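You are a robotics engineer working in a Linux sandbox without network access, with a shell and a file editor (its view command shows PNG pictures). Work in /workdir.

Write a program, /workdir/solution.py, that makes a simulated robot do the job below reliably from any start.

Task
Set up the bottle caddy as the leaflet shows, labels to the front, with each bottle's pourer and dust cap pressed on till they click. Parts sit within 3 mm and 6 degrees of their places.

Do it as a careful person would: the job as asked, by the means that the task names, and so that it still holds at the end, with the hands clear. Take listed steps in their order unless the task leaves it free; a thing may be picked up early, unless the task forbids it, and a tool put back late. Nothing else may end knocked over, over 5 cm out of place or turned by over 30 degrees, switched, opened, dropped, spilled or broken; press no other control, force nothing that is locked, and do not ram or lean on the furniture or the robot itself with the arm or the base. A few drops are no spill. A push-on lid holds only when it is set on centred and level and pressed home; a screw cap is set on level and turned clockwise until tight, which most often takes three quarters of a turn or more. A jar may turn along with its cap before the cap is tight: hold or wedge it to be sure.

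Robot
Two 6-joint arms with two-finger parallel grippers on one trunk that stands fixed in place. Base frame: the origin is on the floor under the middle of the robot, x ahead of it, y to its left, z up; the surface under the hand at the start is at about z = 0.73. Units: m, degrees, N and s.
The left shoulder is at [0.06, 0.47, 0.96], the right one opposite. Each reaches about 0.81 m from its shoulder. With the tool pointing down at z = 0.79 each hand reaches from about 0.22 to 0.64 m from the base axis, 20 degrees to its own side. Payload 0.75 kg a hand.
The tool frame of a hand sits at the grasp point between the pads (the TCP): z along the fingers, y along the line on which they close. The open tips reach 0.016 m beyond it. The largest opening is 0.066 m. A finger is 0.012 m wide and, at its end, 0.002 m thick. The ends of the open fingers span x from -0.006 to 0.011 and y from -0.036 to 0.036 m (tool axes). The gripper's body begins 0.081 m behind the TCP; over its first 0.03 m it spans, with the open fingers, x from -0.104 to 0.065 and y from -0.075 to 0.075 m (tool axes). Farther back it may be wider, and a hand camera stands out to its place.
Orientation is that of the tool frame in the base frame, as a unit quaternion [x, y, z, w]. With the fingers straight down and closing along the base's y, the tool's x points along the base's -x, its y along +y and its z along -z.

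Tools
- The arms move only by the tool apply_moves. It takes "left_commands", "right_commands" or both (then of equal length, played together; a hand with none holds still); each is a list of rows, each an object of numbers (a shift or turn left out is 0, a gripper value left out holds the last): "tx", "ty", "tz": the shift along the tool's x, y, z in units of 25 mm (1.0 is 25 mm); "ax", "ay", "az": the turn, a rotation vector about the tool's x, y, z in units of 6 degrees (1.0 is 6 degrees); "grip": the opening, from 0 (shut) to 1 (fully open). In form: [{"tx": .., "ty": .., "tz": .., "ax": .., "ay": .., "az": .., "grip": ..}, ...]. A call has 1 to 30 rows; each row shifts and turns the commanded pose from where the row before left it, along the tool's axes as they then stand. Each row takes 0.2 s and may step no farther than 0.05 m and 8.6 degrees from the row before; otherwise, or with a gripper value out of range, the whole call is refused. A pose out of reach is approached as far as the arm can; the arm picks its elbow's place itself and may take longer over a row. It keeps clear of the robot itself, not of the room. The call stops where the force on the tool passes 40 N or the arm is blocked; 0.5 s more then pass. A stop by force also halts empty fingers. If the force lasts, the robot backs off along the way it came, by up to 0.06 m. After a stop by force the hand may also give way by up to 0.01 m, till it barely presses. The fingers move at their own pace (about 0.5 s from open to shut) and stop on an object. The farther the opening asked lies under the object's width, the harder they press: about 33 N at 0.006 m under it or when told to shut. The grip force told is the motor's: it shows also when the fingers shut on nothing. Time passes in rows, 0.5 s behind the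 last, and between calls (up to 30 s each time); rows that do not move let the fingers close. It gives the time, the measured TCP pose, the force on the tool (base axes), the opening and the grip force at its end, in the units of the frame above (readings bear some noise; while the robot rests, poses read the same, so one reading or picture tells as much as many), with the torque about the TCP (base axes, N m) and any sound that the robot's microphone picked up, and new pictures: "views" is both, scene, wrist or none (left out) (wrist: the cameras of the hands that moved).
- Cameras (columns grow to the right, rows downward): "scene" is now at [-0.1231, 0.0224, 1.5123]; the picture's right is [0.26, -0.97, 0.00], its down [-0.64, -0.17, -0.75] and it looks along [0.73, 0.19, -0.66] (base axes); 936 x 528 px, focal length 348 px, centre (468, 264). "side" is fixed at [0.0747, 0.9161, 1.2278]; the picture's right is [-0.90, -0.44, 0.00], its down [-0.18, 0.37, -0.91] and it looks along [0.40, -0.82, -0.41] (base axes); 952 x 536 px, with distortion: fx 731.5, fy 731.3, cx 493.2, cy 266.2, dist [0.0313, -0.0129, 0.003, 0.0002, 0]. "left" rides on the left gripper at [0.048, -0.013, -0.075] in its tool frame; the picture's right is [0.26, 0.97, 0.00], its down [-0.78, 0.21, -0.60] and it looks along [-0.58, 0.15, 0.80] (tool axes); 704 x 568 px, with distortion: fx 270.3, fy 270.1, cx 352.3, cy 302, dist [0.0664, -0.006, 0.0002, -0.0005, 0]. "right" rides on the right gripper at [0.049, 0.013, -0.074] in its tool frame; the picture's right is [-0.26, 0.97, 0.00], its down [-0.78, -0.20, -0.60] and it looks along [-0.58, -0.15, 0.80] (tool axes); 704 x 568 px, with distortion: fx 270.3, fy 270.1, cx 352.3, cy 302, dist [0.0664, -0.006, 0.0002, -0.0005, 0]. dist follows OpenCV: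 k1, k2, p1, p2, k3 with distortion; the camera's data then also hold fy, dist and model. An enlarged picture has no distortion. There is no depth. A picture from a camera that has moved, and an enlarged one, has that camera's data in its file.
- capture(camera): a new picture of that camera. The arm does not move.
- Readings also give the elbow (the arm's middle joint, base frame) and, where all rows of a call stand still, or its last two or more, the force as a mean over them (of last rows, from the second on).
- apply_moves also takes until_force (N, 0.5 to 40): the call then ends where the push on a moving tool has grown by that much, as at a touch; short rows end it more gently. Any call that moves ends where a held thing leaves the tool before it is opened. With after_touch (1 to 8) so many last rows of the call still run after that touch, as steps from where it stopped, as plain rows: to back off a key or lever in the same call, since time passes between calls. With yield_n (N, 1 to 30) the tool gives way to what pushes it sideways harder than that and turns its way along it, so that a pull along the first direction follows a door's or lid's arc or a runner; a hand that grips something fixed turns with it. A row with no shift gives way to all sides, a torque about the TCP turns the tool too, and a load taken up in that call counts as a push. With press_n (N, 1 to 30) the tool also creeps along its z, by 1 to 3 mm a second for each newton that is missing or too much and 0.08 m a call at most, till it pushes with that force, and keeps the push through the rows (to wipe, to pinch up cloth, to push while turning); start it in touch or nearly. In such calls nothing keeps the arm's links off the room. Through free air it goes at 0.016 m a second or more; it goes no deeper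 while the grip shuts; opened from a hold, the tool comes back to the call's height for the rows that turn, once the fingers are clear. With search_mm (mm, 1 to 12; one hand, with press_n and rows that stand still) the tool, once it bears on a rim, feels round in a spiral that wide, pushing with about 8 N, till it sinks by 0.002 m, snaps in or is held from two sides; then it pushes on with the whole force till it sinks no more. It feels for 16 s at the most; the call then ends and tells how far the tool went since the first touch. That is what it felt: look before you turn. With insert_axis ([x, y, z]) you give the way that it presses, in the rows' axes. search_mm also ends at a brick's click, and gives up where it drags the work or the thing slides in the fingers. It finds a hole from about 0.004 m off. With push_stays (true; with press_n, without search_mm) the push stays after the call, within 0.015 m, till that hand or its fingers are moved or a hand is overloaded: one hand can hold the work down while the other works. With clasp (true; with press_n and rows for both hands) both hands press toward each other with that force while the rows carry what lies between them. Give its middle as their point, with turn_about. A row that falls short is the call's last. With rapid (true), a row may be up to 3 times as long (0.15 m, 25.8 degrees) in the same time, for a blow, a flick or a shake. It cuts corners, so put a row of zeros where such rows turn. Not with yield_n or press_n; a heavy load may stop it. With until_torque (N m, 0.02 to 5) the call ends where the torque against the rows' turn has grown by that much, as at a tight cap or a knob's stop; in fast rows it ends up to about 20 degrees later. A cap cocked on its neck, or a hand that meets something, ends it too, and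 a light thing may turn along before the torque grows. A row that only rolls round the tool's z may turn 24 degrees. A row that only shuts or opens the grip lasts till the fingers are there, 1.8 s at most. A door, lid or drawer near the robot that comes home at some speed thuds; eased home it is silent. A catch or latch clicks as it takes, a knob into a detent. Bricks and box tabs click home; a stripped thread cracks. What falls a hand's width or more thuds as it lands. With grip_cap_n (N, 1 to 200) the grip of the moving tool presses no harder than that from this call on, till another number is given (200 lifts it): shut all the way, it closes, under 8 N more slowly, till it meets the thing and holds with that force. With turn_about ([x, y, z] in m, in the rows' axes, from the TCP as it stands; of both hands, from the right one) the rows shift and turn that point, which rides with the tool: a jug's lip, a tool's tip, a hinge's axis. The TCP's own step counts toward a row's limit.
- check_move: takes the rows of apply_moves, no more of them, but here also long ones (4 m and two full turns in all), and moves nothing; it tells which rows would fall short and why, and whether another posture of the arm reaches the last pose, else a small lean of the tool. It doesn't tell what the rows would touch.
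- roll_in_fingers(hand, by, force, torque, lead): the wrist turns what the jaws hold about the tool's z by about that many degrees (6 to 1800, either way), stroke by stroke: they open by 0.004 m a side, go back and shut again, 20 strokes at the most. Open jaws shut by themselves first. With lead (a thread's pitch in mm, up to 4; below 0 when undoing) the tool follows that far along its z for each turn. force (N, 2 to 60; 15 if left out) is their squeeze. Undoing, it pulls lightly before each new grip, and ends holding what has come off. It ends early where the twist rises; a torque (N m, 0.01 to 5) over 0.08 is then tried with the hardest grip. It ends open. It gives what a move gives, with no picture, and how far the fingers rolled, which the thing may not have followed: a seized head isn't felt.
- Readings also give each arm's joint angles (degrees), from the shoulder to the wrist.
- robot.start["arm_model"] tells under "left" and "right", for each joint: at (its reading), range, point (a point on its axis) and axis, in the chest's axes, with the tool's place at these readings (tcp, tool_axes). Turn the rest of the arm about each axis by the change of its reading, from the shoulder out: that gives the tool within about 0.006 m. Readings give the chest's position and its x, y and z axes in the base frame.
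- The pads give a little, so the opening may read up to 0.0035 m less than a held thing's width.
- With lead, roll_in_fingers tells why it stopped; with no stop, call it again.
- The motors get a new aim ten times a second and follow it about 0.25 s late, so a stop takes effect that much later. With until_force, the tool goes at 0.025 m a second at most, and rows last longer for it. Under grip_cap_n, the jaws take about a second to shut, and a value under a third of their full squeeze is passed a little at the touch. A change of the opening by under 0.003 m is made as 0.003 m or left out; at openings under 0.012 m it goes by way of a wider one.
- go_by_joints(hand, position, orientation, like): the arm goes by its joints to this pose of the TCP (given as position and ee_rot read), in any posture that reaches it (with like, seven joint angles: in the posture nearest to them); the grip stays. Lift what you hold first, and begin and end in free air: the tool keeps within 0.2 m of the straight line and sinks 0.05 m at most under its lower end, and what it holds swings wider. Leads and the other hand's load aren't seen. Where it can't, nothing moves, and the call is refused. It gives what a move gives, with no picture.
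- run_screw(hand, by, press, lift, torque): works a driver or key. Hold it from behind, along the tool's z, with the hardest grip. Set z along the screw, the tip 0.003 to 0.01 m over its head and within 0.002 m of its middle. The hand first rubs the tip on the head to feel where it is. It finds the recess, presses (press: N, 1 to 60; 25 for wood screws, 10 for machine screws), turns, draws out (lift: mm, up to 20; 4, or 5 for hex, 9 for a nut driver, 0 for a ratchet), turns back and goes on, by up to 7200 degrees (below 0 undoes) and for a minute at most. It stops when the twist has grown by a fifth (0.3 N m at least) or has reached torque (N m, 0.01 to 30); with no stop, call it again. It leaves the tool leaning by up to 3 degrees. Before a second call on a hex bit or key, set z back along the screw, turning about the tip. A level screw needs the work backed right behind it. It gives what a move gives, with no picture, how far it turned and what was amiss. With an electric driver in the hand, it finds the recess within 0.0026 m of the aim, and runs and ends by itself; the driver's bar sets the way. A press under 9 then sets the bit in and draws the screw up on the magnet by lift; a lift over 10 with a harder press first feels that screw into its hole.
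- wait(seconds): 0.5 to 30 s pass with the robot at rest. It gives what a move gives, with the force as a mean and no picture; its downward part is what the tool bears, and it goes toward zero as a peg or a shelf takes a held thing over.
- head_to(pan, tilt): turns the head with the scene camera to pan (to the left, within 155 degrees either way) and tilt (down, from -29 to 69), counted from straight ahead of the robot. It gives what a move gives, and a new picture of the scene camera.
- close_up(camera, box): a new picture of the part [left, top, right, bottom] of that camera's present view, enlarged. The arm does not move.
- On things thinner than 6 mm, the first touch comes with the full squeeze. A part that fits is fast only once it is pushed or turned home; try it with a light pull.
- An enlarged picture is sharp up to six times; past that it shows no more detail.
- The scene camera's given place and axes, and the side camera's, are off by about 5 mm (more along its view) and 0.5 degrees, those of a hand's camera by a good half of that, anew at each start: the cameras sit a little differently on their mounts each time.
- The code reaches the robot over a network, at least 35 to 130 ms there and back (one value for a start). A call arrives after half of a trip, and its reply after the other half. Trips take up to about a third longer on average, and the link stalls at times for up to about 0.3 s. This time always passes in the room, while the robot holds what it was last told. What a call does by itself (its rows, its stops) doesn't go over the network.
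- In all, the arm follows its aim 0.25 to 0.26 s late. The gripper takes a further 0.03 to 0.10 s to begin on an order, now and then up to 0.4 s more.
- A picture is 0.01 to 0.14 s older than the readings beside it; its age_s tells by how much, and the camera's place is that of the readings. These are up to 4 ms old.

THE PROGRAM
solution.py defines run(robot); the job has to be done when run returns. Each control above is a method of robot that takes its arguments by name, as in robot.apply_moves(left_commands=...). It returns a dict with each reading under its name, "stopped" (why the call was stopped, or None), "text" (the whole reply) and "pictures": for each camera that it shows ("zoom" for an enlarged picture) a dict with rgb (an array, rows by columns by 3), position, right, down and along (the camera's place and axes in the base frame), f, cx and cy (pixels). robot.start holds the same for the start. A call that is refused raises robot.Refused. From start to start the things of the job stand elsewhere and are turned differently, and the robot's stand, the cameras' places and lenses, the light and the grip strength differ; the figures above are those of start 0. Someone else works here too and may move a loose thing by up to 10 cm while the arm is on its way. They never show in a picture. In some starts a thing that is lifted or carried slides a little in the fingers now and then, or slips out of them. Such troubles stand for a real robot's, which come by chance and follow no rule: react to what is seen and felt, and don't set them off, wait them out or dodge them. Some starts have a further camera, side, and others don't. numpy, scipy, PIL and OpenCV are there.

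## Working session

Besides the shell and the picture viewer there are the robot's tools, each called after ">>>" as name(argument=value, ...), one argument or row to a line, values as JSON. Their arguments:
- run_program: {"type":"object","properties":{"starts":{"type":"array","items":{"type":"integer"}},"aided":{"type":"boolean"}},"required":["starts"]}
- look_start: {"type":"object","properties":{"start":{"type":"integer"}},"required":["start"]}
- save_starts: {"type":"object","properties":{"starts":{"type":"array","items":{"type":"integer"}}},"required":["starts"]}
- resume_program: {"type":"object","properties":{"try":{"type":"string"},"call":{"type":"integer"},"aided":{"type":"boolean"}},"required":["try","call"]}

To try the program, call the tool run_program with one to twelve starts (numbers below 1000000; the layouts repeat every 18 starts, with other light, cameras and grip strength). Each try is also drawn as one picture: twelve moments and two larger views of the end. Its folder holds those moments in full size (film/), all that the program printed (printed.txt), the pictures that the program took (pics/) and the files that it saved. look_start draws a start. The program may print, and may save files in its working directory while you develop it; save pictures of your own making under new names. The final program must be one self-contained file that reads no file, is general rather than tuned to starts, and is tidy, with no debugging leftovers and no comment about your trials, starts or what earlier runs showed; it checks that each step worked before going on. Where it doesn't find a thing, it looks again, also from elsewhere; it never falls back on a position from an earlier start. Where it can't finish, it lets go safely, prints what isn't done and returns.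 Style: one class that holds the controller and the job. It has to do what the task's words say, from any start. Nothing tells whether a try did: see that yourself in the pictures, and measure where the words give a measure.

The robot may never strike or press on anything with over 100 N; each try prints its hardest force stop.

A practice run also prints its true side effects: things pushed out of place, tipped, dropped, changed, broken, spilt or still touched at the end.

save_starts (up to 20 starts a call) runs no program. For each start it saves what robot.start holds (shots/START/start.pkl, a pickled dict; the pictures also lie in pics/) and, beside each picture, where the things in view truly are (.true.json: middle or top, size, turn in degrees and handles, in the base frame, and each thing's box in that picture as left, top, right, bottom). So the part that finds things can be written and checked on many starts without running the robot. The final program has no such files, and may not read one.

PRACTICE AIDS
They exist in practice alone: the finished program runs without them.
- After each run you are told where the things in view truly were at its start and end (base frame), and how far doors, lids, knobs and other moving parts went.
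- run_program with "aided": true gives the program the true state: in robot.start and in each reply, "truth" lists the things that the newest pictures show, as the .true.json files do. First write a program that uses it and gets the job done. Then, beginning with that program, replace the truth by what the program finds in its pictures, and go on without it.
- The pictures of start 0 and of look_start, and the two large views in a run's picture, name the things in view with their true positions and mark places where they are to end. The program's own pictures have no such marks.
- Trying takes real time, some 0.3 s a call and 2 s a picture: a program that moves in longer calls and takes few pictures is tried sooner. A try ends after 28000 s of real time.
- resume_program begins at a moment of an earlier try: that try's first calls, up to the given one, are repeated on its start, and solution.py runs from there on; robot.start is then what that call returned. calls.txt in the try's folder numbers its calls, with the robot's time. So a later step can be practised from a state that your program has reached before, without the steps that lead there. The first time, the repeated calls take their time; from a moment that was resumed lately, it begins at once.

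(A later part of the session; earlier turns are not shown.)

```bash
cd /workdir && ls -la . src exp && wc -l src/*.py && cat src/a_geometry.py src/b_shapes.py
```

```text
.:
total 132
drwxr-xr-x 10 agent agent  4096 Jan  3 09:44 .
drwxr-xr-x 22 root  root   4096 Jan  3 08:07 ..
-rw-r--r--  1 agent agent  5452 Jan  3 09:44 S.py
drwxr-xr-x  2 agent agent  4096 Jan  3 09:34 __pycache__
-rwxr-xr-x  1 agent agent   148 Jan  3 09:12 build.sh
drwxr-xr-x  2 agent agent  4096 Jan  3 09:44 exp
-rw-r--r--  1 agent agent  1027 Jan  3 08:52 lay.py
-rw-r--r--  1 agent agent   626 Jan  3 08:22 mont.py
drwxr-xr-x  2 agent agent  4096 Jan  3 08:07 pics
-rwxr-xr-x  1 agent agent   103 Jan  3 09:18 py
drwxr-xr-x 31 agent agent  4096 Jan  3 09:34 runs
drwxr-xr-x 28 agent agent  4096 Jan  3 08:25 shots
-rw-r--r--  1 agent agent 55258 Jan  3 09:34 solution.py
drwxr-xr-x  2 agent agent  4096 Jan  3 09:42 src
drwxr-xr-x  3 agent agent  4096 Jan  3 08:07 start0
-rw-r--r--  1 agent agent   651 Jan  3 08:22 summ.py
-rw-r--r--  1 agent agent   185 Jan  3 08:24 tr.py
-rw-r--r--  1 agent agent   356 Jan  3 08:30 u.py
drwxr-xr-x  2 agent agent  4096 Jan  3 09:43 v

exp:
total 148
drwxr-xr-x  2 agent agent 4096 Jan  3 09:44 .
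drwxr-xr-x 10 agent agent 4096 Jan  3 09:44 ..
-rw-r--r--  1 agent agent 1409 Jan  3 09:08 c1.py
-rw-r--r--  1 agent agent  714 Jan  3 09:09 c2.py
-rw-r--r--  1 agent agent 1057 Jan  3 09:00 c3.py
-rw-r--r--  1 agent agent 1850 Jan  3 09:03 c4.py
-rw-r--r--  1 agent agent 2424 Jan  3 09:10 c5.py
-rw-r--r--  1 agent agent  229 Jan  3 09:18 d1.py
-rw-r--r--  1 agent agent  628 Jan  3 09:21 d2.py
-rw-r--r--  1 agent agent  296 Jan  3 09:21 d3.py
-rw-r--r--  1 agent agent  805 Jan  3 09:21 d4.py
-rw-r--r--  1 agent agent  999 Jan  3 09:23 d5.py
-rw-r--r--  1 agent agent 1414 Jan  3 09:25 dev.py
-rw-r--r--  1 agent agent 1985 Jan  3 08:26 e1.py
-rw-r--r--  1 agent agent 1820 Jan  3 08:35 e2.py
-rw-r--r--  1 agent agent 1243 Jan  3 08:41 e3.py
-rw-r--r--  1 agent agent 2796 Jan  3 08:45 e4.py
-rw-r--r--  1 agent agent 1263 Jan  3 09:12 e5.py
-rw-r--r--  1 agent agent 6577 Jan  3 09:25 e6.py
-rw-r--r--  1 agent agent 2599 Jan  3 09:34 e7.py
-rw-r--r--  1 agent agent 1716 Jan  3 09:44 f1.py
-rw-r--r--  1 agent agent  782 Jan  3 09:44 f1s.py
-rw-r--r--  1 agent agent  777 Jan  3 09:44 f2.py
-rw-r--r--  1 agent agent 3428 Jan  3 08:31 fit0.py
-rw-r--r--  1 agent agent  894 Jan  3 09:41 i1.py
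-rw-r--r--  1 agent agent  528 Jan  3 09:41 i2.py
-rw-r--r--  1 agent agent 1087 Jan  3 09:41 i3.py
-rw-r--r--  1 agent agent 1322 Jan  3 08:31 k1.py
-rw-r--r--  1 agent agent 2723 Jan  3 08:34 k2.py
-rw-r--r--  1 agent agent 1550 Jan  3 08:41 k3.py
-rw-r--r--  1 agent agent 1153 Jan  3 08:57 k4.py
-rw-r--r--  1 agent agent 4227 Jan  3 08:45 lib0.py
-rw-r--r--  1 agent agent 1863 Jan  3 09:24 p1.py
-rw-r--r--  1 agent agent 4249 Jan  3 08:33 sfm.py

src:
total 72
drwxr-xr-x  2 agent agent  4096 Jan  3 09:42 .
drwxr-xr-x 10 agent agent  4096 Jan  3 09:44 ..
-rw-r--r--  1 agent agent  2594 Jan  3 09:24 a_geometry.py
-rw-r--r--  1 agent agent 11500 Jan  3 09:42 b_shapes.py
-rw-r--r--  1 agent agent  3935 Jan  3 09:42 c_arm.py
-rw-r--r--  1 agent agent  7545 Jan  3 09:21 d_camera.py
-rw-r--r--  1 agent agent  9856 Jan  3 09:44 e_fit.py
-rw-r--r--  1 agent agent  3650 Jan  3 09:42 f_find.py
-rw-r--r--  1 agent agent  8493 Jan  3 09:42 g_plan.py
-rw-r--r--  1 agent agent  7854 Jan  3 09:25 h_job1.py
   84 src/a_geometry.py
  216 src/b_shapes.py
   83 src/c_arm.py
  132 src/d_camera.py
  174 src/e_fit.py
   75 src/f_find.py
  157 src/g_plan.py
  141 src/h_job1.py
 1062 total
"""Set up the bottle caddy: bottles, pourers, dust caps and measures, in the leaflet's order."""
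import functools
import itertools
from types import SimpleNamespace as Record

import cv2
import numpy as np
from scipy.linalg import block_diag
from scipy.sparse import coo_matrix
from scipy.sparse.csgraph import connected_components
from scipy.spatial import ConvexHull
from scipy.spatial.transform import Rotation

MM = 0.001
DEG = np.pi / 180
EX, EY, EZ = np.eye(3)


# ---------------------------------------------------------------- poses (4 x 4 matrices)

def unit(v):
    v = np.asarray(v, float)
    return v / np.maximum(np.linalg.norm(v, axis=-1, keepdims=True), 1e-12)


def wrap(angle):
    return (angle + np.pi) % (2 * np.pi) - np.pi


def turn(vector):
    return cv2.Rodrigues(np.asarray(vector, float))[0]


def frame(place=(0, 0, 0), axes=np.eye(3)):
    pose = np.zeros((*np.broadcast_shapes(np.shape(place)[:-1], axes.shape[:-2]), 4, 4))
    pose[..., :3, :3], pose[..., :3, 3], pose[..., 3, 3] = axes, place, 1
    return pose


def inverse(pose):
    return frame(-pose[:3, :3].T @ pose[:3, 3], pose[:3, :3].T)


def carry(pose, points):
    points = np.asarray(points)
    return points @ np.swapaxes(pose[..., :3, :3], -1, -2) + (pose[..., None, :3, 3] if points.ndim > 1 else pose[..., :3, 3])


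def nudged(pose, step):
    """The pose shifted by step[:3] and turned about its own origin by step[3:]."""
    return frame(pose[:3, 3] + step[:3], turn(step[3:]) @ pose[:3, :3])


def difference(pose, origin):
    """The step with which nudged() leads from origin to pose."""
    spin = Rotation.from_matrix(pose[:3, :3] @ origin[:3, :3].T).as_rotvec()
    return np.r_[pose[:3, 3] - origin[:3, 3], spin]


def shifted(pose, shift):
    return frame(pose[..., :3, 3] + shift, pose[..., :3, :3])


def cross_matrix(v):
    return np.array([[0, -v[2], v[1]], [v[2], 0, -v[0]], [-v[1], v[0], 0]])


def about(axis, angle):
    cross, angle = cross_matrix(axis), np.asarray(angle)[..., None, None]
    return np.eye(3) + np.sin(angle) * cross + (1 - np.cos(angle)) * (cross @ cross)


def lever(arm):
    """Turns a small motion about one point into the same motion about that point plus arm."""
    matrix = np.eye(6)
    matrix[:3, 3:] = -cross_matrix(arm)
    return matrix


def spread(shift_mm, turn_deg, axes=np.eye(3)):
    """Covariance of a pose from its standard deviations along and about the given axes."""
    sigma = np.r_[np.ones(3) * shift_mm * MM, np.ones(3) * turn_deg * DEG]
    both = np.kron(np.eye(2), axes)
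    return both @ np.diag(sigma ** 2) @ both.T


# ---------------------------------------------------------------- shapes (given in mm, standing on z = 0, front at -y)
# An edge sample is a row: point, direction, the normals of the two faces that meet there, when it shows,
# the colour on its inner side, and its weight. A mark is a row: point, colour, and 1 or -1 for has it or hasn't.

ANY, GREEN, RED, YELLOW, WINE, DARK, GREY, WHITE = range(8)
ON_OUTLINE, AS_CREASE, FROM_FRONT = range(3)


def edge_rows(points, along, first, second, shows=AS_CREASE, colour=ANY, weight=1.0):
    count = len(points)
    vectors = [np.broadcast_to(unit(v), (count, 3)) for v in (along, first, second)]
    return np.hstack([np.asarray(points) * MM, *vectors, np.tile([shows, colour, weight], (count, 1))])


def line(start, end, first, second, pitch, **kind):
    start, end = np.array(start, float), np.array(end, float)
    count = max(1, round(np.linalg.norm(end - start) / pitch))
    return edge_rows(start + np.outer((np.arange(count) + 0.5) / count, end - start), end - start, first, second, **kind)


def spokes(count, phase=0.0):
    angle = (np.arange(count) + phase) * 2 * np.pi / count
    return np.c_[np.cos(angle), np.sin(angle), np.zeros(count)]


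def circle(centre, radius, first, second, pitch, **kind):
    """A level circle; its faces' normals are given as (outward, upward)."""
    out = spokes(max(12, round(2 * np.pi * radius / pitch)))
    return edge_rows(centre + radius * out, np.cross(EZ, out), *(out * a + EZ * b for a, b in (first, second)), **kind)


def rectangle(centre, half, first, second, pitch, **kind):
    """A level rectangle; its faces' normals are given as (outward, upward)."""
    rows = []
    for out in spokes(4):
        middle, reach = centre + out * np.r_[half, 0], np.cross(EZ, out) * np.r_[half, 0]
        rows.append(line(middle - reach, middle + reach, *(out * a + EZ * b for a, b in (first, second)), pitch, **kind))
    return np.vstack(rows)


def flank(low, high, pitch, core=(0, 0), **kind):
    """The outline of a cone from low to high, each (radius, z), or of a block's core rounded by that radius."""
    rows = []
    for out, *faces in zip(spokes(32, 0.5), spokes(32), spokes(32, 1)):
        ends = [np.sign(out) * np.r_[core, 0] + radius * out + z * EZ for radius, z in (low, high)]
        normals = [face * (high[1] - low[1]) + EZ * (low[0] - high[0]) for face in faces]
        rows.append(line(*ends, *normals, pitch, shows=ON_OUTLINE, **kind))
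    return np.vstack(rows)


def border(corners, pitch, **kind):
    """The border of a flat sheet whose corners run anticlockwise when seen from its front."""
    corners = np.array(corners, float)
    front = np.cross(corners[1] - corners[0], corners[2] - corners[1])
    return np.vstack([line(start, end, front, np.cross(end - start, front), pitch, shows=FROM_FRONT, **kind)
                      for start, end in zip(corners, np.roll(corners, -1, axis=0))])


def grid(xs, ys, zs):
    return np.array(list(itertools.product(xs, ys, zs)), float)


def rings(*profile, count=12):
    return np.vstack([radius * spokes(count) + z * EZ for radius, z in profile])


def marks(points, colour, sign=1):
    return np.c_[np.asarray(points) * MM, np.tile([colour, sign], (len(points), 1))]


def solid(*points):
    """The convex hull of the points: its corners and its planes (normal, offset; negative inside)."""
    hull = ConvexHull(np.vstack(points) * MM)
    return Record(corners=hull.points[hull.vertices],
                  planes=hull.equations[np.unique(hull.equations.round(5), axis=0, return_index=True)[1]])


def placed(solids, pose):
    return [Record(corners=carry(pose, part.corners), planes=part.planes @ inverse(pose)) for part in solids]


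def make_shape(edges, tells, solids, **traits):
    corners = np.vstack([part.corners for part in solids])
    return Record(edges=np.vstack(edges), marks=np.vstack(tells), solids=solids, corners=corners,
                  middle=(corners.min(0) + corners.max(0)) / 2, **traits)


def grasp(height, reach, width):
    """The pads take a part at this height on its axis, where it is this wide, and the tips reach this far past it."""
    return Record(point=height * MM * EZ, pads=np.array([2, 0, 16 - reach]) * MM, width=width * MM,
                  opening=(width + 16) * MM)


SQUARE_POCKETS = {GREEN: (-104, 0, 10), RED: (-34, 0, 10), YELLOW: (36, 0, 10)}
ROUND_POCKETS = {"large": ((96, 16, 24), 17.5, 40), "small": ((138, -16, 24), 14.5, 31)}


def caddy_shape():
    edges = [rectangle(36 * EZ, (160, 45), (1, 0), (0, 1), 6), flank((0, 6), (0, 34), 6, core=(160, 45))]
    for x, y, _ in SQUARE_POCKETS.values():
        edges += [rectangle((x, y, 34), (24, 24), (-1, 0), (-1, 1), 6),
                  rectangle((x, y, 36), (26, 26), (0, 1), (-1, 1), 6, shows=ON_OUTLINE)]
    for (x, y, _), radius, _ in ROUND_POCKETS.values():
        edges += [circle((x, y, 34), radius + 0.8, (-1, 0), (-1, 1), 6),
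                  circle((x, y, 36), radius + 2.8, (0, 1), (-1, 1), 6, shows=ON_OUTLINE)]
    along = np.linspace(-148, 148, 10)
    tells = [marks(grid(along, (-34, 34), [30]), DARK), marks(grid(along[::2], (-75, 75), [18]), DARK, -1),
             marks(grid((-185, 185), (-30, -15, 0, 15, 30), [18]), DARK, -1)]
    return make_shape(edges, tells, [solid(grid((-160, 160), (-45, 45), (0, 36)))], kind="caddy", turns=1)


def leaflet_shape():
    lean = about(EX, -30 * DEG).T
    sheet = np.array([(-210, 0, 6), (210, 0, 6), (210, 0, 303), (-210, 0, 303)]) @ lean
    across, up = np.linspace(-195, 195, 8), np.linspace(20, 285, 6)
    tells = [marks(grid(across, [0], up[[0, -1]]) @ lean, WHITE), marks(grid(across[[0, -1]], [0], up) @ lean, WHITE),
             marks(grid(across, [0], (-12, 322)) @ lean, WHITE, -1), marks(grid((-228, 228), [0], up) @ lean, WHITE, -1)]
    return make_shape([border(sheet, 10)], tells, [solid(sheet, grid((-210, 210), (0, 193), [0]))],
                      kind="leaflet", turns=1)


def holder_shape():
    along = np.linspace(-82, 82, 8)
    tells = [marks(grid((-19, 19), along, [24]), WHITE), marks(grid((-36, 36), along[1::2], [24]), WHITE, -1),
             marks(grid((-18, -6, 6, 18), (-102, 102), [24]), WHITE, -1)]
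    return make_shape([rectangle(24 * EZ, (25, 90), (1, 0), (0, 1), 4)], tells,
                      [solid(grid((-25, 25), (-90, 90), (0, 24)))], kind="holder", turns=2)


def label_marks(low, high):
    return grid((-12, -8, 8, 12), [-23], np.linspace(low, high, 3)) * MM


def bottle_shape(colour=None):
    """Without a colour: a bottle whose label hasn't been seen."""
    edges = [flank((5, 14), (5, 82), 4, core=(18, 18), weight=0.7), flank((12, 108), (12, 120), 2.5),
             circle(127 * EZ, 13.4, (1, 0), (1, 1), 1.5, shows=ON_OUTLINE), flank((13.4, 121), (13.4, 127), 1.5),
             circle(128 * EZ, 12.4, (1, 1), (0, 1), 1.5, shows=ON_OUTLINE),
             circle(128 * EZ, 10.2, (0, 1), (-1, 1), 2.5, weight=0.5)]
    if colour:
        for low, high, tint in ((64, 80.5, colour), (37.5, 64, ANY)):
            edges.append(border([(-16, -23, low), (16, -23, low), (16, -23, high), (-16, -23, high)], 4, colour=tint))
    body = np.vstack([grid((-23, 23), (-20, 20), (0, 84)), grid((-20, 20), (-23, 23), (0, 84))])
    tells = [marks(rings((13, 40), (13, 62), count=8), WINE), marks(rings((52, 75), count=8), WINE, -1)]
    return make_shape(edges, tells, [solid(body, rings((13, 105), count=8)), solid(rings((13.4, 100), (13.4, 128)))],
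                      kind="bottle", turns=1 if colour else 4, grasp=grasp(122, 14, 26.8), entry=26 * MM)


def pourer_shape(colour):
    collar = dict(shows=ON_OUTLINE, colour=colour)
    edges = [flank((14.5, 21.5), (14.5, 32), 1.5, colour=colour), circle(20 * EZ, 13, (1, -1), (0, -1), 1.5, **collar),
             circle(21.5 * EZ, 14.5, (1, 0), (1, -1), 1.5, **collar), circle(32 * EZ, 14.5, (1, 0), (6, 5), 1.5, **collar),
             circle(35 * EZ, 12, (6, 5), (0, 1), 1.5, **collar), circle(4 * EZ, 8.5, (1, 1), (1, -1), 2, shows=ON_OUTLINE),
             flank((4.2, 42), (3, 62), 3), flank((3, 62), (3, 72), 3), circle(72 * EZ, 2.3, (0, 1), (-1, 0), 0.8)]
    tells = [marks(rings((9, 28), count=12), colour), marks(rings((27, 28), count=8), colour, -1)]
    solids = [solid(rings((6, 0), (8.5, 4), (8.5, 20))), solid(rings((13, 20), (14.5, 21.5), (14.5, 32), (12, 35))),
              solid(rings((5, 35), (3, 72), count=8))]
    return make_shape(edges, tells, solids, kind="pourer", turns=0, grasp=grasp(27, 6, 29), entry=20 * MM)


def cap_shape(colour):
    rim = dict(shows=ON_OUTLINE, colour=colour)
    edges = [flank((7.5, 0), (7.5, 20), 1, colour=colour), flank((7.5, 20), (5.5, 24), 1, colour=colour),
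             circle(0 * EZ, 7.5, (1, 0), (0, -1), 1, **rim), circle(20 * EZ, 7.5, (1, 0), (2, 1), 1, **rim),
             circle(24 * EZ, 5.5, (2, 1), (0, 1), 1, **rim)]
    tells = [marks(rings((3, 7), (3, 17), count=6), colour), marks(rings((21, 12), count=12), colour, -1)]
    return make_shape(edges, tells, [solid(rings((7.5, 0), (7.5, 20), (5.5, 24)))],
                      kind="cap", turns=0, grasp=grasp(13, 6, 15), entry=15 * MM)


def measure_shape(radius, height):
    edges = [circle(height * EZ, radius - 0.5, (1, 0), (0, 1), 1.5), flank((radius, 2), (radius, height), 3, weight=0.5)]
    tells = [marks(rings((radius - 4, height), (5, height), count=8), GREY),
             marks(rings((radius + 6, height), count=12), GREY, -1)]
    return make_shape(edges, tells, [solid(rings((radius, 0), (radius, height)))],
                      kind="measure", turns=0, grasp=grasp(height - 9, 8, 2 * radius), entry=12 * MM)


# The hand in tool axes, as stacks of rectangles (z, x from, x to, y from, y to); a finger's y counts from its pad.
FINGER = [(16, -3, 8, 0, 2), (-20, -18, 15, 0, 21), (-30, -23, 18, 1, 25), (-43, -28, 26, 2, 29), (-75, -23, 21, 2, 29)]
HAND_BODY = [[(-73, -24, 18, -76, 76), (-99, -36, 28, -76, 76)], [(-99, -44, 16, -22, 22), (-135, -44, 20, -22, 22)],
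             [(-94, -106, -95, -25, 25), (-116, -116, -44, -25, 25), (-138, -90, -44, -25, 25)]]
HAND_CAMERA = [(-64, 44, 58, -28, 28), (-80, 36, 68, -30, 30), (-93, 16, 62, -26, 26)]


def sections(stack):
    return [grid((x0, x1), (y0, y1), [z]) for z, x0, x1, y0, y1 in stack]


def finger_stack(side, gap):
    return (np.array(FINGER, float) + np.array([0, 0, 0, 1, 1]) * gap / MM / 2) * (1, 1, 1, side, side)


def hand_solids(gap):
    stacks = [finger_stack(-1, gap), finger_stack(1, gap), *HAND_BODY]
    return [solid(*pair) for stack in stacks for pair in itertools.pairwise(sections(stack))]


def skin(stack, pitch):
    """Points all over the surface of a stack."""
    points = []
    for upper, lower in itertools.pairwise(np.array(stack, float)):
        for z, x0, x1, y0, y1 in np.linspace(upper, lower, 2 + int((upper[0] - lower[0]) / pitch)):
            layer = grid(*(np.linspace(a, b, 2 + int(abs(b - a) / pitch)) for a, b in ((x0, x1), (y0, y1))), [z])
            points.append(layer[np.isin(layer[:, 0], (x0, x1)) | np.isin(layer[:, 1], (y0, y1)) | (z == stack[0][0])])
    return np.unique(np.vstack(points), axis=0) * MM


@functools.cache
def hand_balls(gap):
    """Small balls (centre, radius) that cover the hand, with more allowance the farther they are from the tips."""
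    points = np.vstack([skin(finger_stack(side, gap), 11) for side in (-1, 1)]
                       + [skin(stack, 22) for stack in (*HAND_BODY, HAND_CAMERA)])
    return np.c_[points, 0.05 * (16 * MM - points[:, 2])]
```

```bash
cd /workdir && cat src/c_arm.py src/d_camera.py
```

```text
# ---------------------------------------------------------------- the arms
# The functions here take one set of joint angles (or one pose) or a whole stack of them.

SIDES = {"left": 1, "right": -1}
SHOULDER = {hand: np.array([0.06, 0.47 * side, 0.96]) for hand, side in SIDES.items()}
UPPER_ARM, FOREARM, WRIST_TO_TCP = 0.305853, 0.3, 0.19974
ELBOW_CRANK = np.arctan2(0.05955, 0.3)
# The ranges that are used: inside the joints' limits, and short of a straight elbow or wrist.
JOINT_LOW = np.array([-110, -60, 24, -150, 18, -166]) * DEG
JOINT_HIGH = np.array([110, 66, 160, 150, 119, 166]) * DEG
STIFFNESS = np.array([140, 240, 300, 78, 90, 20])
# How an arm differs from its readings: the joints' zeros, a shift of the tool, the camera's mount.
ZEROS, SHIFT, MOUNT = slice(0, 6), slice(6, 9), slice(9, 15)
ARM_ERROR_SIGMA = np.repeat([1.5 * DEG, 3 * DEG, 8 * MM, 3 * MM, 0.3 * DEG], 3)


def tool_axes(heading, tilt):
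    """The fingers point down, leaning by tilt toward the heading."""
    return about(EZ, heading) @ about(EY, np.pi - tilt)


def posture(hand, degrees):
    """Joint angles of either arm from those of the right one."""
    return np.array(degrees) * DEG * np.where([1, 0, 0, 1, 0, 1], -SIDES[hand], 1)


def linkage(hand, q):
    """The tool's pose, a point on each joint's axis, and the axes."""
    q = np.moveaxis(q, -1, 0)
    plane = about(EZ, q[0])
    elbow = SHOULDER[hand] + UPPER_ARM * (plane @ about(EY, q[1] + ELBOW_CRANK))[..., 2]
    forearm = plane @ about(EY, q[1] + q[2]) @ about(EZ, q[3])
    wrist = elbow + FOREARM * forearm[..., 2]
    axes = forearm @ about(EY, q[4]) @ about(EZ, q[5])
    shoulder = np.broadcast_to(SHOULDER[hand], elbow.shape)
    return (frame(wrist + WRIST_TO_TCP * axes[..., 2], axes),
            np.stack([shoulder, shoulder, elbow, wrist, wrist, wrist], -2),
            np.stack([plane[..., 2], plane[..., 1], plane[..., 1], forearm[..., 2], forearm[..., 1], axes[..., 2]], -2))


def tool_pose(hand, q):
    return linkage(hand, q)[0]


def joints_for(hand, pose):
    """Inverse kinematics, elbow up; toward a pose out of reach the arm is stretched."""
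    axes = pose[..., :3, :3]
    x, y, z = np.moveaxis(pose[..., :3, 3] - WRIST_TO_TCP * axes[..., 2] - SHOULDER[hand], -1, 0)
    bend = np.arccos(np.clip((x * x + y * y + z * z - UPPER_ARM ** 2 - FOREARM ** 2) / (2 * UPPER_ARM * FOREARM), -1, 1))
    lean = np.arctan2(np.hypot(x, y), z) - np.arctan2(FOREARM * np.sin(bend), UPPER_ARM + FOREARM * np.cos(bend))
    rest = np.swapaxes(about(EZ, np.arctan2(y, x)) @ about(EY, lean + bend), -1, -2) @ axes
    return np.stack([np.arctan2(y, x), lean - ELBOW_CRANK, bend + ELBOW_CRANK,
                     np.arctan2(rest[..., 1, 2], rest[..., 0, 2]), np.arccos(np.clip(rest[..., 2, 2], -1, 1)),
                     np.arctan2(rest[..., 2, 1], -rest[..., 2, 0])], -1)


def joint_room(q):
    return np.minimum(q - JOINT_LOW, JOINT_HIGH - q).min(-1)


def weight_torques(hand, q, load, links=1.0):
    """What a load (N) at the TCP and the links' own weight put on each joint."""
    pose, points, axes = linkage(hand, q)
    _, shoulder, elbow, wrist = np.moveaxis(points, -2, 0)[:4]
    weights = [(1, 8 * links, (shoulder + elbow) / 2), (2, 7 * links, (elbow + wrist) / 2),
               (5, 9 * links, wrist + 0.07 * pose[..., :3, 2]), (5, load, pose[..., :3, 3])]
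    return sum(weight * ((place[..., None, :] - points) * np.cross(axes, EZ)).sum(-1) * (np.arange(6) <= last)
               for last, weight, place in weights)


def read_pose(reply, hand):
    return frame(reply[f"{hand}_position"], Rotation.from_quat(reply[f"{hand}_ee_rot"]).as_matrix())


def true_joints(hand, reading, error):
    return joints_for(hand, shifted(reading, error[SHIFT])) + error[ZEROS]


def reading_at(hand, q, error):
    """The pose that the robot reads when its joints truly stand at q."""
    return shifted(tool_pose(hand, q - error[ZEROS]), -error[SHIFT])


# ---------------------------------------------------------------- cameras and self-calibration

SCENE_ERROR_SIGMA = np.repeat([7 * MM, 0.5 * DEG], 3)
UNSTEADY_SIGMA = np.repeat([0.15 * MM, 0.03 * DEG], 3)


def make_view(picture, camera, reply):
    """A picture with its lens and with what is needed to place the camera."""
    axes = Rotation.from_matrix(np.c_[picture["right"], picture["down"], picture["along"]]).as_matrix()
    pose, readings = frame(picture["position"], axes), {hand: read_pose(reply, hand) for hand in SIDES}
    return Record(camera=camera, rgb=np.asarray(picture["rgb"]), white=np.full(3, 170.0),
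                  focal=np.array([picture["f"], picture.get("fy", picture["f"])]),
                  centre=np.array([picture["cx"], picture["cy"]]) - 0.5,
                  dist=np.array(picture.get("dist", np.zeros(5)), float),
                  pose=pose, mount=inverse(readings[camera]) @ pose if camera in SIDES else pose,
                  readings=readings, gaps={hand: reply[f"{hand}_finger_gap"] for hand in SIDES})


def camera_pose(view, error):
    if view.camera in SIDES:
        q = true_joints(view.camera, view.readings[view.camera], error)
        return tool_pose(view.camera, q) @ nudged(view.mount, error[MOUNT])
    return nudged(view.mount, error)


def project(view, points):
    local = carry(inverse(view.pose), points)
    x, y = np.moveaxis(np.clip(local[..., :2] / np.maximum(local[..., 2:], 1e-4), -2, 2), -1, 0)
    k1, k2, p1, p2, _ = view.dist
    r = x * x + y * y
    gain = 1 + k1 * r + k2 * r * r
    bent = [x * gain + 2 * p1 * x * y + p2 * (r + 2 * x * x), y * gain + p1 * (r + 2 * y * y) + 2 * p2 * x * y]
    return np.stack(bent, -1) * view.focal + view.centre


def local_rays(view, pixels):
    flat = (np.asarray(pixels, float).reshape(-1, 1, 2) - view.centre) / view.focal
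    straight = cv2.undistortPointsIter(flat, np.eye(3), view.dist, None, None, (3, 30, 1e-8))[:, 0]
    return unit(np.c_[straight, np.ones(len(straight))])


def rays(view, pixels):
    return local_rays(view, pixels) @ view.pose[:3, :3].T


def features(view):
    sift = cv2.SIFT_create(1500, contrastThreshold=0.02, enable_precise_upscale=True)
    grey = cv2.normalize(cv2.cvtColor(view.rgb, cv2.COLOR_RGB2GRAY), None, 0, 255, cv2.NORM_MINMAX)
    keys, looks = sift.compute(grey, [key for key in sift.detect(grey) if key.size < 12])
    if len(keys) < 8:
        return np.zeros((0, 3)), np.zeros((0, 128))
    return local_rays(view, [key.pt for key in keys]), np.sqrt(looks / looks.sum(1, keepdims=True))


def sum_by(index, values, count):
    total = np.zeros((count, *values.shape[1:]))
    np.add.at(total, index, values)
    return total


def landmarks(views):
    """Points that several views show, and their sightings: which view, which point, along which ray."""
    local, looks = zip(*map(features, views))
    world = [ray @ view.pose[:3, :3].T for ray, view in zip(local, views)]
    eyes = np.array([view.pose[:3, 3] for view in views])
    first = np.cumsum([0] + [len(ray) for ray in local])
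    links = [np.zeros((0, 2), int)]
    for i, j in itertools.combinations([k for k, ray in enumerate(local) if len(ray)], 2):
        unlike = 1 - looks[i] @ looks[j].T
        best, two = unlike.argmin(1), np.partition(unlike, 1, axis=1)
        a = np.flatnonzero((two[:, 0] < 0.4 * two[:, 1]) & (unlike.argmin(0)[best] == np.arange(len(best))))
        skew = (unit(np.cross(eyes[i] - eyes[j], world[i][a])) * world[j][best[a]]).sum(1)
        a = a[abs(skew) < 0.2]
        if len(a) >= 8:
            links.append(np.c_[first[i] + a, first[j] + best[a]])
    links = np.vstack(links)
    count, point = connected_components(coo_matrix((np.ones(len(links)), links.T), (first[-1],) * 2), directed=False)
    seer, world = np.repeat(np.arange(len(views)), np.diff(first)), np.vstack(world)
    across = np.eye(3) - world[:, :, None] * world[:, None]
    normal = sum_by(point, across, count) + 1e-9 * np.eye(3)
    places = np.linalg.solve(normal, sum_by(point, across @ eyes[seer, :, None], count))[..., 0]
    astray = (unit(places[point] - eyes[seer]) * world).sum(1) < np.cos(0.15)
    sound = (np.bincount(point) >= 3) & (np.bincount(point, astray) == 0) & (np.linalg.eigvalsh(normal)[:, 0] > 0.02)
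    keep = sound[point]
    return places[sound], seer[keep], (np.cumsum(sound) - 1)[point[keep]], np.vstack(local)[keep]


def adjust_bundle(views):
    """Finds the errors of arms and cameras with which all views agree on where the landmarks are.

    Returns them, the landmarks, and for each camera the number of views that have a good share in it."""
    places, seer, point, local = landmarks(views)
    sigma = {"left": ARM_ERROR_SIGMA, "right": ARM_ERROR_SIGMA, "scene": SCENE_ERROR_SIGMA}
    sigma.update({k: UNSTEADY_SIGMA * (view.camera in SIDES) for k, view in enumerate(views)})
    ends = np.cumsum([len(s) for s in sigma.values()])
    span = {name: slice(end - len(s), end) for (name, s), end in zip(sigma.items(), ends)}
    state, size = np.zeros(ends[-1]), 6 * len(views)
    for tolerance in np.r_[np.geomspace(0.1, 0.001, 16), np.full(6, 0.001)]:
        poses, slope = [], np.zeros((len(views), 6, len(state)))
        for k, view in enumerate(views):
            error = state[span[view.camera]] * sigma[view.camera]
            pose = camera_pose(view, error)
            slope[k, :, span[view.camera]] = np.transpose([difference(camera_pose(view, error + step), pose) * 100
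                                                           for step in np.diag(sigma[view.camera]) / 100])
            slope[k, :, span[k]] = np.diag(sigma[k])
            poses.append(nudged(pose, state[span[k]] * sigma[k]))
        poses, slope = np.array(poses)[seer], slope.reshape(size, -1)
        way = places[point] - poses[:, :3, 3]
        ray, distance = unit(way), np.linalg.norm(way, axis=1)
        miss = np.einsum("nij,nj->ni", poses[:, :3, :3], local) - ray
        trust = (distance > 0.08) / (1 + (miss ** 2).sum(1) / tolerance ** 2)
        by_point = (np.eye(3) - ray[:, :, None] * ray[:, None]) / distance[:, None, None]
        both = np.concatenate([-by_point, np.cross(np.eye(3), ray[:, None]), by_point], axis=2)
        weighted = both.transpose(0, 2, 1) * (trust / tolerance ** 2)[:, None, None]
        normal, pull = weighted @ both, (weighted @ miss[..., None])[..., 0]
        loose = np.linalg.inv(sum_by(point, normal[:, 6:, 6:], len(places)) + 10 * np.eye(3))
        tie = np.zeros((len(places), len(views), 3, 6))
        np.add.at(tie, (point, seer), normal[:, 6:, :6])
        tie = tie.transpose(0, 2, 1, 3).reshape(-1, 3, size)
        follow, drift = (loose @ tie).reshape(-1, size), (loose @ sum_by(point, pull[:, 6:, None], len(places))).ravel()
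        stiffness = block_diag(*sum_by(seer, normal[:, :6, :6], len(views))) - tie.reshape(-1, size).T @ follow
        force = sum_by(seer, pull[:, :6], len(views)).ravel() - tie.reshape(-1, size).T @ drift
        step = np.linalg.solve(slope.T @ stiffness @ slope + np.eye(len(state)), slope.T @ force - state)
        state += step
        places = places + (drift - follow @ (slope @ step)).reshape(-1, 3)
    agreeing = np.bincount(seer, trust > 0.5, len(views)) >= 20
    cameras = ("left", "right", "scene")
    return ({camera: state[span[camera]] * sigma[camera] for camera in cameras},
            places[np.bincount(point, trust > 0.4, len(places)) >= 3],
            {camera: sum(good for good, view in zip(agreeing, views) if view.camera == camera) for camera in cameras})
```

```bash
cd /workdir && cat src/e_fit.py src/f_find.py
```

```text
# ---------------------------------------------------------------- fitting shapes to pictures

VIEW_NOISE = spread(0.4, 0.1)
WOOD = np.array([0.8, 0.63, 0.49])


def ramp(value, low, high):
    return np.clip((value - low) / (high - low), 0, 1)


def likeness(balanced, colour):
    """How much each pixel looks like the colour; for ANY, its brightness and two hues (all logarithmic)."""
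    r, g, b = cv2.split(np.log(balanced + 0.05))
    light, redder, yellower = (r + g) / 2, r - g, g - b
    return {ANY: lambda: cv2.merge([light, 1.5 * redder, yellower]),
            GREEN: lambda: ramp(-redder, -0.05, 0.45) * ramp(yellower, -0.05, 0.15),
            RED: lambda: ramp(redder - 0.7 * np.maximum(yellower, 0), 0.2, 0.8),
            YELLOW: lambda: ramp(yellower - abs(redder), 0.12, 0.6) * ramp(redder, -0.1, 0.05),
            WINE: lambda: ramp(-g, 0.8, 1.25) * ramp(redder, 0.03, 0.15),
            DARK: lambda: ramp(-g - 2 * yellower, 0.1, 0.4) * ramp(redder, 0.04, 0.12),
            GREY: lambda: ramp(-abs(r - b), -0.3, -0.16) * ramp(light, -1.7, -1.3),
            WHITE: lambda: ramp(-abs(r - b), -0.34, -0.2) * ramp(light, -0.6, -0.3)}[colour]()


def sample(image, pixels):
    return cv2.remap(image, pixels.astype(np.float32), None, cv2.INTER_LINEAR, borderMode=cv2.BORDER_REPLICATE)


def colour_at(view, colour, pixels, grain=1.0):
    """The likeness to the colour at rows of pixels, in a picture coarsened to this grain."""
    size, flat = np.array(view.rgb.shape[1::-1]), pixels.reshape(-1, 2)
    low = np.clip(flat.min(0) - 3 * grain, 0, size - 3 * grain).astype(int)
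    high = np.clip(flat.max(0) + 4 * grain, low + 2 * grain, size).astype(int)
    patch = cv2.resize(view.rgb[low[1]:high[1], low[0]:high[0]], None, None, 1 / grain, 1 / grain, cv2.INTER_AREA)
    balanced = cv2.GaussianBlur(patch.astype(np.float32), (0, 0), 0.8) / view.white.astype(np.float32)
    return sample(likeness(balanced, colour), (pixels - low + 0.5) / grain - 0.5)


def hidden(eye, points, solids, margin, own=False):
    """Which points lie in or behind one of the solids; a thing's own solids hide only what is behind them."""
    result, ways = np.zeros(len(points), bool), (points - eye).T
    for planes in (part.planes for part in solids):
        slope = planes[:, :3] @ ways + 1e-12
        crossing = (margin - planes[:, :3] @ eye - planes[:, 3])[:, None] / slope
        enter, leave = np.where(slope < 0, crossing, 0).max(0), np.where(slope > 0, crossing, 9).min(0)
        result |= (enter < np.minimum(leave, 1)) & (leave < (1 if own else np.inf))
    return result


def in_frame(view, pixels):
    return ((pixels > 3) & (pixels < np.array(view.rgb.shape[1::-1]) - 4)).all(-1)


def in_sight(view, points, screens):
    inside = in_frame(view, project(view, points))
    if inside.any():
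        inside[inside] = ~hidden(view.pose[:3, 3], points[inside], view.screens + screens, 0.7 * MM)
    return inside


def outline(view, shape, pose, screens):
    """The edge samples that the view shows, with their pixels, outward normals and motion per step of the pose."""
    eye = carry(inverse(pose), view.pose[:3, 3])
    rows = shape.edges
    first, second = (((eye - rows[:, :3]) * rows[:, k:k + 3]).sum(1) > 0 for k in (6, 9))
    rows = rows[np.choose(rows[:, 12].astype(int), [first ^ second, first | second, first])]
    rows = rows[~hidden(eye, rows[:, :3], shape.solids, 0.3 * MM, own=True)]
    seen = rows[in_sight(view, carry(pose, rows[:, :3]), screens)]
    if len(seen) < 15:
        return None
    points = carry(pose, seen[:, :3])
    pixels = project(view, points)
    by_shift = np.stack([(project(view, points + 1e-5 * axis) - pixels) / 1e-5 for axis in np.eye(3)], 2)
    along, out = (np.einsum("nij,nj->ni", by_shift, v @ pose[:3, :3].T)
                  for v in (seen[:, 3:6], seen[:, 6:9] * (seen[:, 12:13] != FROM_FRONT) + seen[:, 9:12]))
    normals = unit(along[:, ::-1] * (1, -1))
    normals *= np.where((normals * out).sum(1, keepdims=True) < 0, -1, 1)
    scale = np.linalg.norm(by_shift, axis=(1, 2)) / np.sqrt(2)
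    return Record(view=view, pixels=pixels, normals=normals, colour=seen[:, 13].astype(int), scale=np.median(scale),
                  motion=np.concatenate([by_shift, np.cross((points - pose[:3, 3])[:, None], by_shift)], 2),
                  weight=seen[:, 14] * np.linalg.norm(along, axis=1) / scale, share=len(seen) / len(rows))


def outlines(views, shape, pose, screens, most=6):
    """The outlines in those views that show the shape best."""
    found = filter(None, (outline(view, shape, pose, screens) for view in views))
    return sorted(found, key=lambda edges: -edges.share ** 2 * edges.scale)[:most]


def edge_strength(edges, pixels, reach):
    """How clearly each sample lies on an edge of its kind; pixels holds rows of positions for all samples."""
    strength = np.zeros(pixels.shape[:2], np.float32)
    for colour in np.unique(edges.colour):
        part = edges.colour == colour
        sides = np.vstack([pixels[:, part] + side * reach * edges.normals[part] for side in (-1, 1)])
        step = np.subtract(*np.split(colour_at(edges.view, colour, sides, max(1, reach / 2)), 2))
        strength[:, part] = np.sqrt(np.einsum("ijk,ijk->ij", step, step)) if colour == ANY else np.maximum(step, 0)
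    return strength


def rough_fit(sights, pose, doubt):
    """Tries poses at random within the doubt (a covariance), narrowing down on the best."""
    root = np.linalg.cholesky(doubt + 1e-14 * np.eye(6))
    motion = np.vstack([edges.motion @ root / edges.scale for edges in sights])
    stretch = np.einsum("nij,nik->jk", motion, motion) / len(motion)
    coarsest = min(np.sqrt(np.trace(stretch)) / 2, np.ptp(sights[0].pixels, axis=0).min() / sights[0].scale / 5)
    finest = max(1.5 / sights[0].scale, 0.3 * MM)
    chance, best, width = np.random.default_rng(0), np.zeros((1, 6)), np.inf
    for reach in [finest * k for k in (8, 4, 2) if finest * k < coarsest] + [finest] * 2:
        scatter = np.linalg.cholesky(np.linalg.inv(np.eye(6) + stretch / width ** 2))
        tries = np.vstack([best, best[chance.integers(len(best), size=400)] + chance.normal(size=(400, 6)) @ scatter.T])
        scores = []
        for edges in sights:
            moved = edges.pixels + np.tensordot(tries @ root.T, edges.motion, (1, 2))
            strength = edge_strength(edges, moved, np.clip(reach * edges.scale, 1, 40))
            scores.append(np.average(strength / (strength + 0.3), axis=1, weights=edges.weight))
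        score = np.average(scores, axis=0, weights=[edges.share for edges in sights]) - 0.003 * (tries ** 2).sum(1)
        best, width = tries[np.argsort(-score)[:8]], 0.7 * reach
    return nudged(pose, root @ best[0])


def edge_peaks(edges, slack):
    """The edges that the picture has near each sample: how far out they lie (pixels) and how clear they are."""
    offsets = np.arange(-round(3 * slack) - 2, round(3 * slack) + 3.0)[:, None]
    profile = edge_strength(edges, edges.pixels + offsets[..., None] * edges.normals, 1)
    before, peak, after = profile[:-2], profile[1:-1], profile[2:]
    return (offsets[1:-1] + np.clip((after - before) / np.maximum(4 * peak - 2 * (before + after), 1e-6), -0.5, 0.5),
            peak ** 2 / (peak ** 2 + 0.1 ** 2) * ((peak >= before) & (peak > after)))


def colour_match(views, tells, pose, screens):
    """How well the marks that are in sight have their colours."""
    tells = tells[tells[:, 4] > 0]
    points, values = carry(pose, tells[:, :3]), [[0.5]]
    for view in views:
        seen = in_sight(view, points, screens)
        values += [colour_at(view, int(colour), project(view, points[seen & (tells[:, 3] == colour)])[None], 2)[0]
                   for colour in np.unique(tells[seen, 3])]
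    return np.concatenate(values).mean()


def fit(views, shape, expected, doubt, screens):
    """Fits a shape's edges to the views. Gives the pose, the doubt that is left, how well the edges match (0 to 1)
    and how much of them is in sight (1 for each whole view); None if too little is."""
    sights = outlines(views, shape, expected, screens)
    if not sights:
        return None
    pose, belief = rough_fit(sights, expected, doubt), np.linalg.inv(doubt + 1e-14 * np.eye(6))
    for ease in (2.5, 1.7, 1.3, 1, 1):
        sights = outlines([edges.view for edges in sights], shape, pose, screens)
        if not sights:
            return None
        for edges in sights:
            edges.slack = ease * np.hypot(0.8, 0.3 * MM * edges.scale)
            edges.spot, edges.clarity = edge_peaks(edges, edges.slack)
        step = np.zeros(6)
        for _ in range(4):
            stiffness, force = belief.copy(), -belief @ difference(pose, expected)
            for edges in sights:
                slope = np.einsum("ni,nij->nj", edges.normals, edges.motion)
                vote = edges.clarity * np.exp(-0.5 * ((edges.spot - slope @ step) / edges.slack) ** 2)
                target, found = (vote * edges.spot).sum(0) / (vote.sum(0) + 1e-9), vote.sum(0) / (vote.sum(0) + 0.15)
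                weighted = slope.T * found * edges.weight / edges.slack ** 2 * min(1, 30 / edges.weight.sum())
                weighted = np.linalg.solve(np.eye(6) + weighted @ slope @ VIEW_NOISE, weighted)
                stiffness, force = stiffness + weighted @ slope, force + weighted @ target
                edges.match = np.average(vote.max(0), weights=edges.weight)
            step = np.linalg.solve(stiffness, force)
        pose = nudged(pose, step)
    shares = [edges.share for edges in sights]
    return Record(pose=pose, doubt=np.linalg.inv((stiffness + stiffness.T) / 2), sight=sum(shares),
                  match=np.average([edges.match for edges in sights], weights=shares),
                  tint=colour_match([edges.view for edges in sights], shape.marks, pose, screens))


# ---------------------------------------------------------------- finding things

TABLE = 0.73
CELL = 4 * MM
AREA = np.stack(np.meshgrid(np.arange(0.19, 0.92, CELL), np.arange(-0.56, 0.66, CELL), [TABLE], indexing="ij"), -1)[:, :, 0]


def resting(shape, spot, axes):
    """The pose in which the shape, turned so, rests with its middle over the spot."""
    return frame(spot - np.r_[(axes @ shape.middle)[:2], (shape.corners @ axes[2]).min()], axes)


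def stances(shape):
    """The turns in which a thing may be met: a list for standing, and one for each way of having fallen."""
    def around(count, span=2 * np.pi):
        return about(EZ, np.arange(count) * span / count)

    standing = {"leaflet": around(16, 48 * DEG) @ about(EZ, -114 * DEG), "caddy": around(45, np.pi),
                "holder": around(30, np.pi)}
    fallen = [around(12) @ about(EY, np.pi / 2)] * (shape.kind not in standing)
    inverted = [about(EY, [np.pi])] * (shape.kind in ("cap", "measure"))
    return [standing.get(shape.kind, around(1)), *fallen, *inverted]


def unexplained(view, solids):
    """A mask of the pixels that show neither the robot nor one of the solids."""
    mask = np.ones(view.rgb.shape[:2], np.uint8)
    for part in view.screens + solids:
        points = ((part.corners[:, None] + part.corners[::2]) / 2).reshape(-1, 3)
        points = np.vstack([part.corners, points])
        points = points[(points - view.pose[:3, 3]) @ view.pose[:3, 2] > 5 * MM]
        if len(points) > 2:
            cv2.fillConvexPoly(mask, cv2.convexHull(project(view, points).round().astype(np.int32)), 0)
    return cv2.erode(mask, np.ones((5, 5)), borderValue=0)


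def colour_maps(views, solids):
    """Gives a function of colour and level (in cells over the table): a map of how well the views agree on it."""
    masks = [unexplained(view, solids) for view in views]

    @functools.cache
    def image(index, colour):
        view = views[index]
        return (255 * likeness(cv2.blur(view.rgb, (3, 3)) / view.white.astype(np.float32), colour)).astype(np.uint8)

    @functools.cache
    def colour_map(colour, level):
        total, count = np.zeros((2, *AREA.shape[:2]), np.float32)
        for index, view in enumerate(views):
            pixels = project(view, AREA + level * CELL * EZ)
            weight = sample(masks[index], pixels) * (1 if view.camera in SIDES else 2)
            total, count = total + weight * (sample(image(index, colour), pixels) / 255), count + weight
        return np.float32([total / (count + 0.3), count / (count + 0.3)])

    return colour_map


def support(shape, pose, colour_map):
    """A map of how well the shape's marks fit when it is put, from this pose near the origin, on each cell."""
    sums = {1: 0, -1: 0}
    for (*cell, level), (colour, sign) in zip(np.rint(carry(pose, shape.marks[:, :3]) / CELL).astype(int), shape.marks[:, 3:]):
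        sums[sign] += np.roll(colour_map(int(colour), level), np.negative(cell), (1, 2)) / (shape.marks[:, 4] == sign).sum()
    return sums[1][0] / np.maximum(sums[1][1], 0.6) - 0.8 * sums[-1][0] / np.maximum(sums[-1][1], 0.5)


def likely_spots(shape, turns, colour_map, height=0.0, count=3):
    """The best places for the shape in one of the turns: (support, spot, turn)."""
    maps = np.array([support(shape, resting(shape, height * EZ, axes), colour_map) for axes in turns])
    best = maps.max(0)
    for _ in range(count):
        cell = np.unravel_index(cv2.blur(best, (3, 3)).argmax(), best.shape)
        yield best[cell], AREA[cell] + height * EZ, turns[maps[:, *cell].argmax()]
        best[np.linalg.norm(AREA - AREA[cell], axis=2) < 30 * MM] = -1
```

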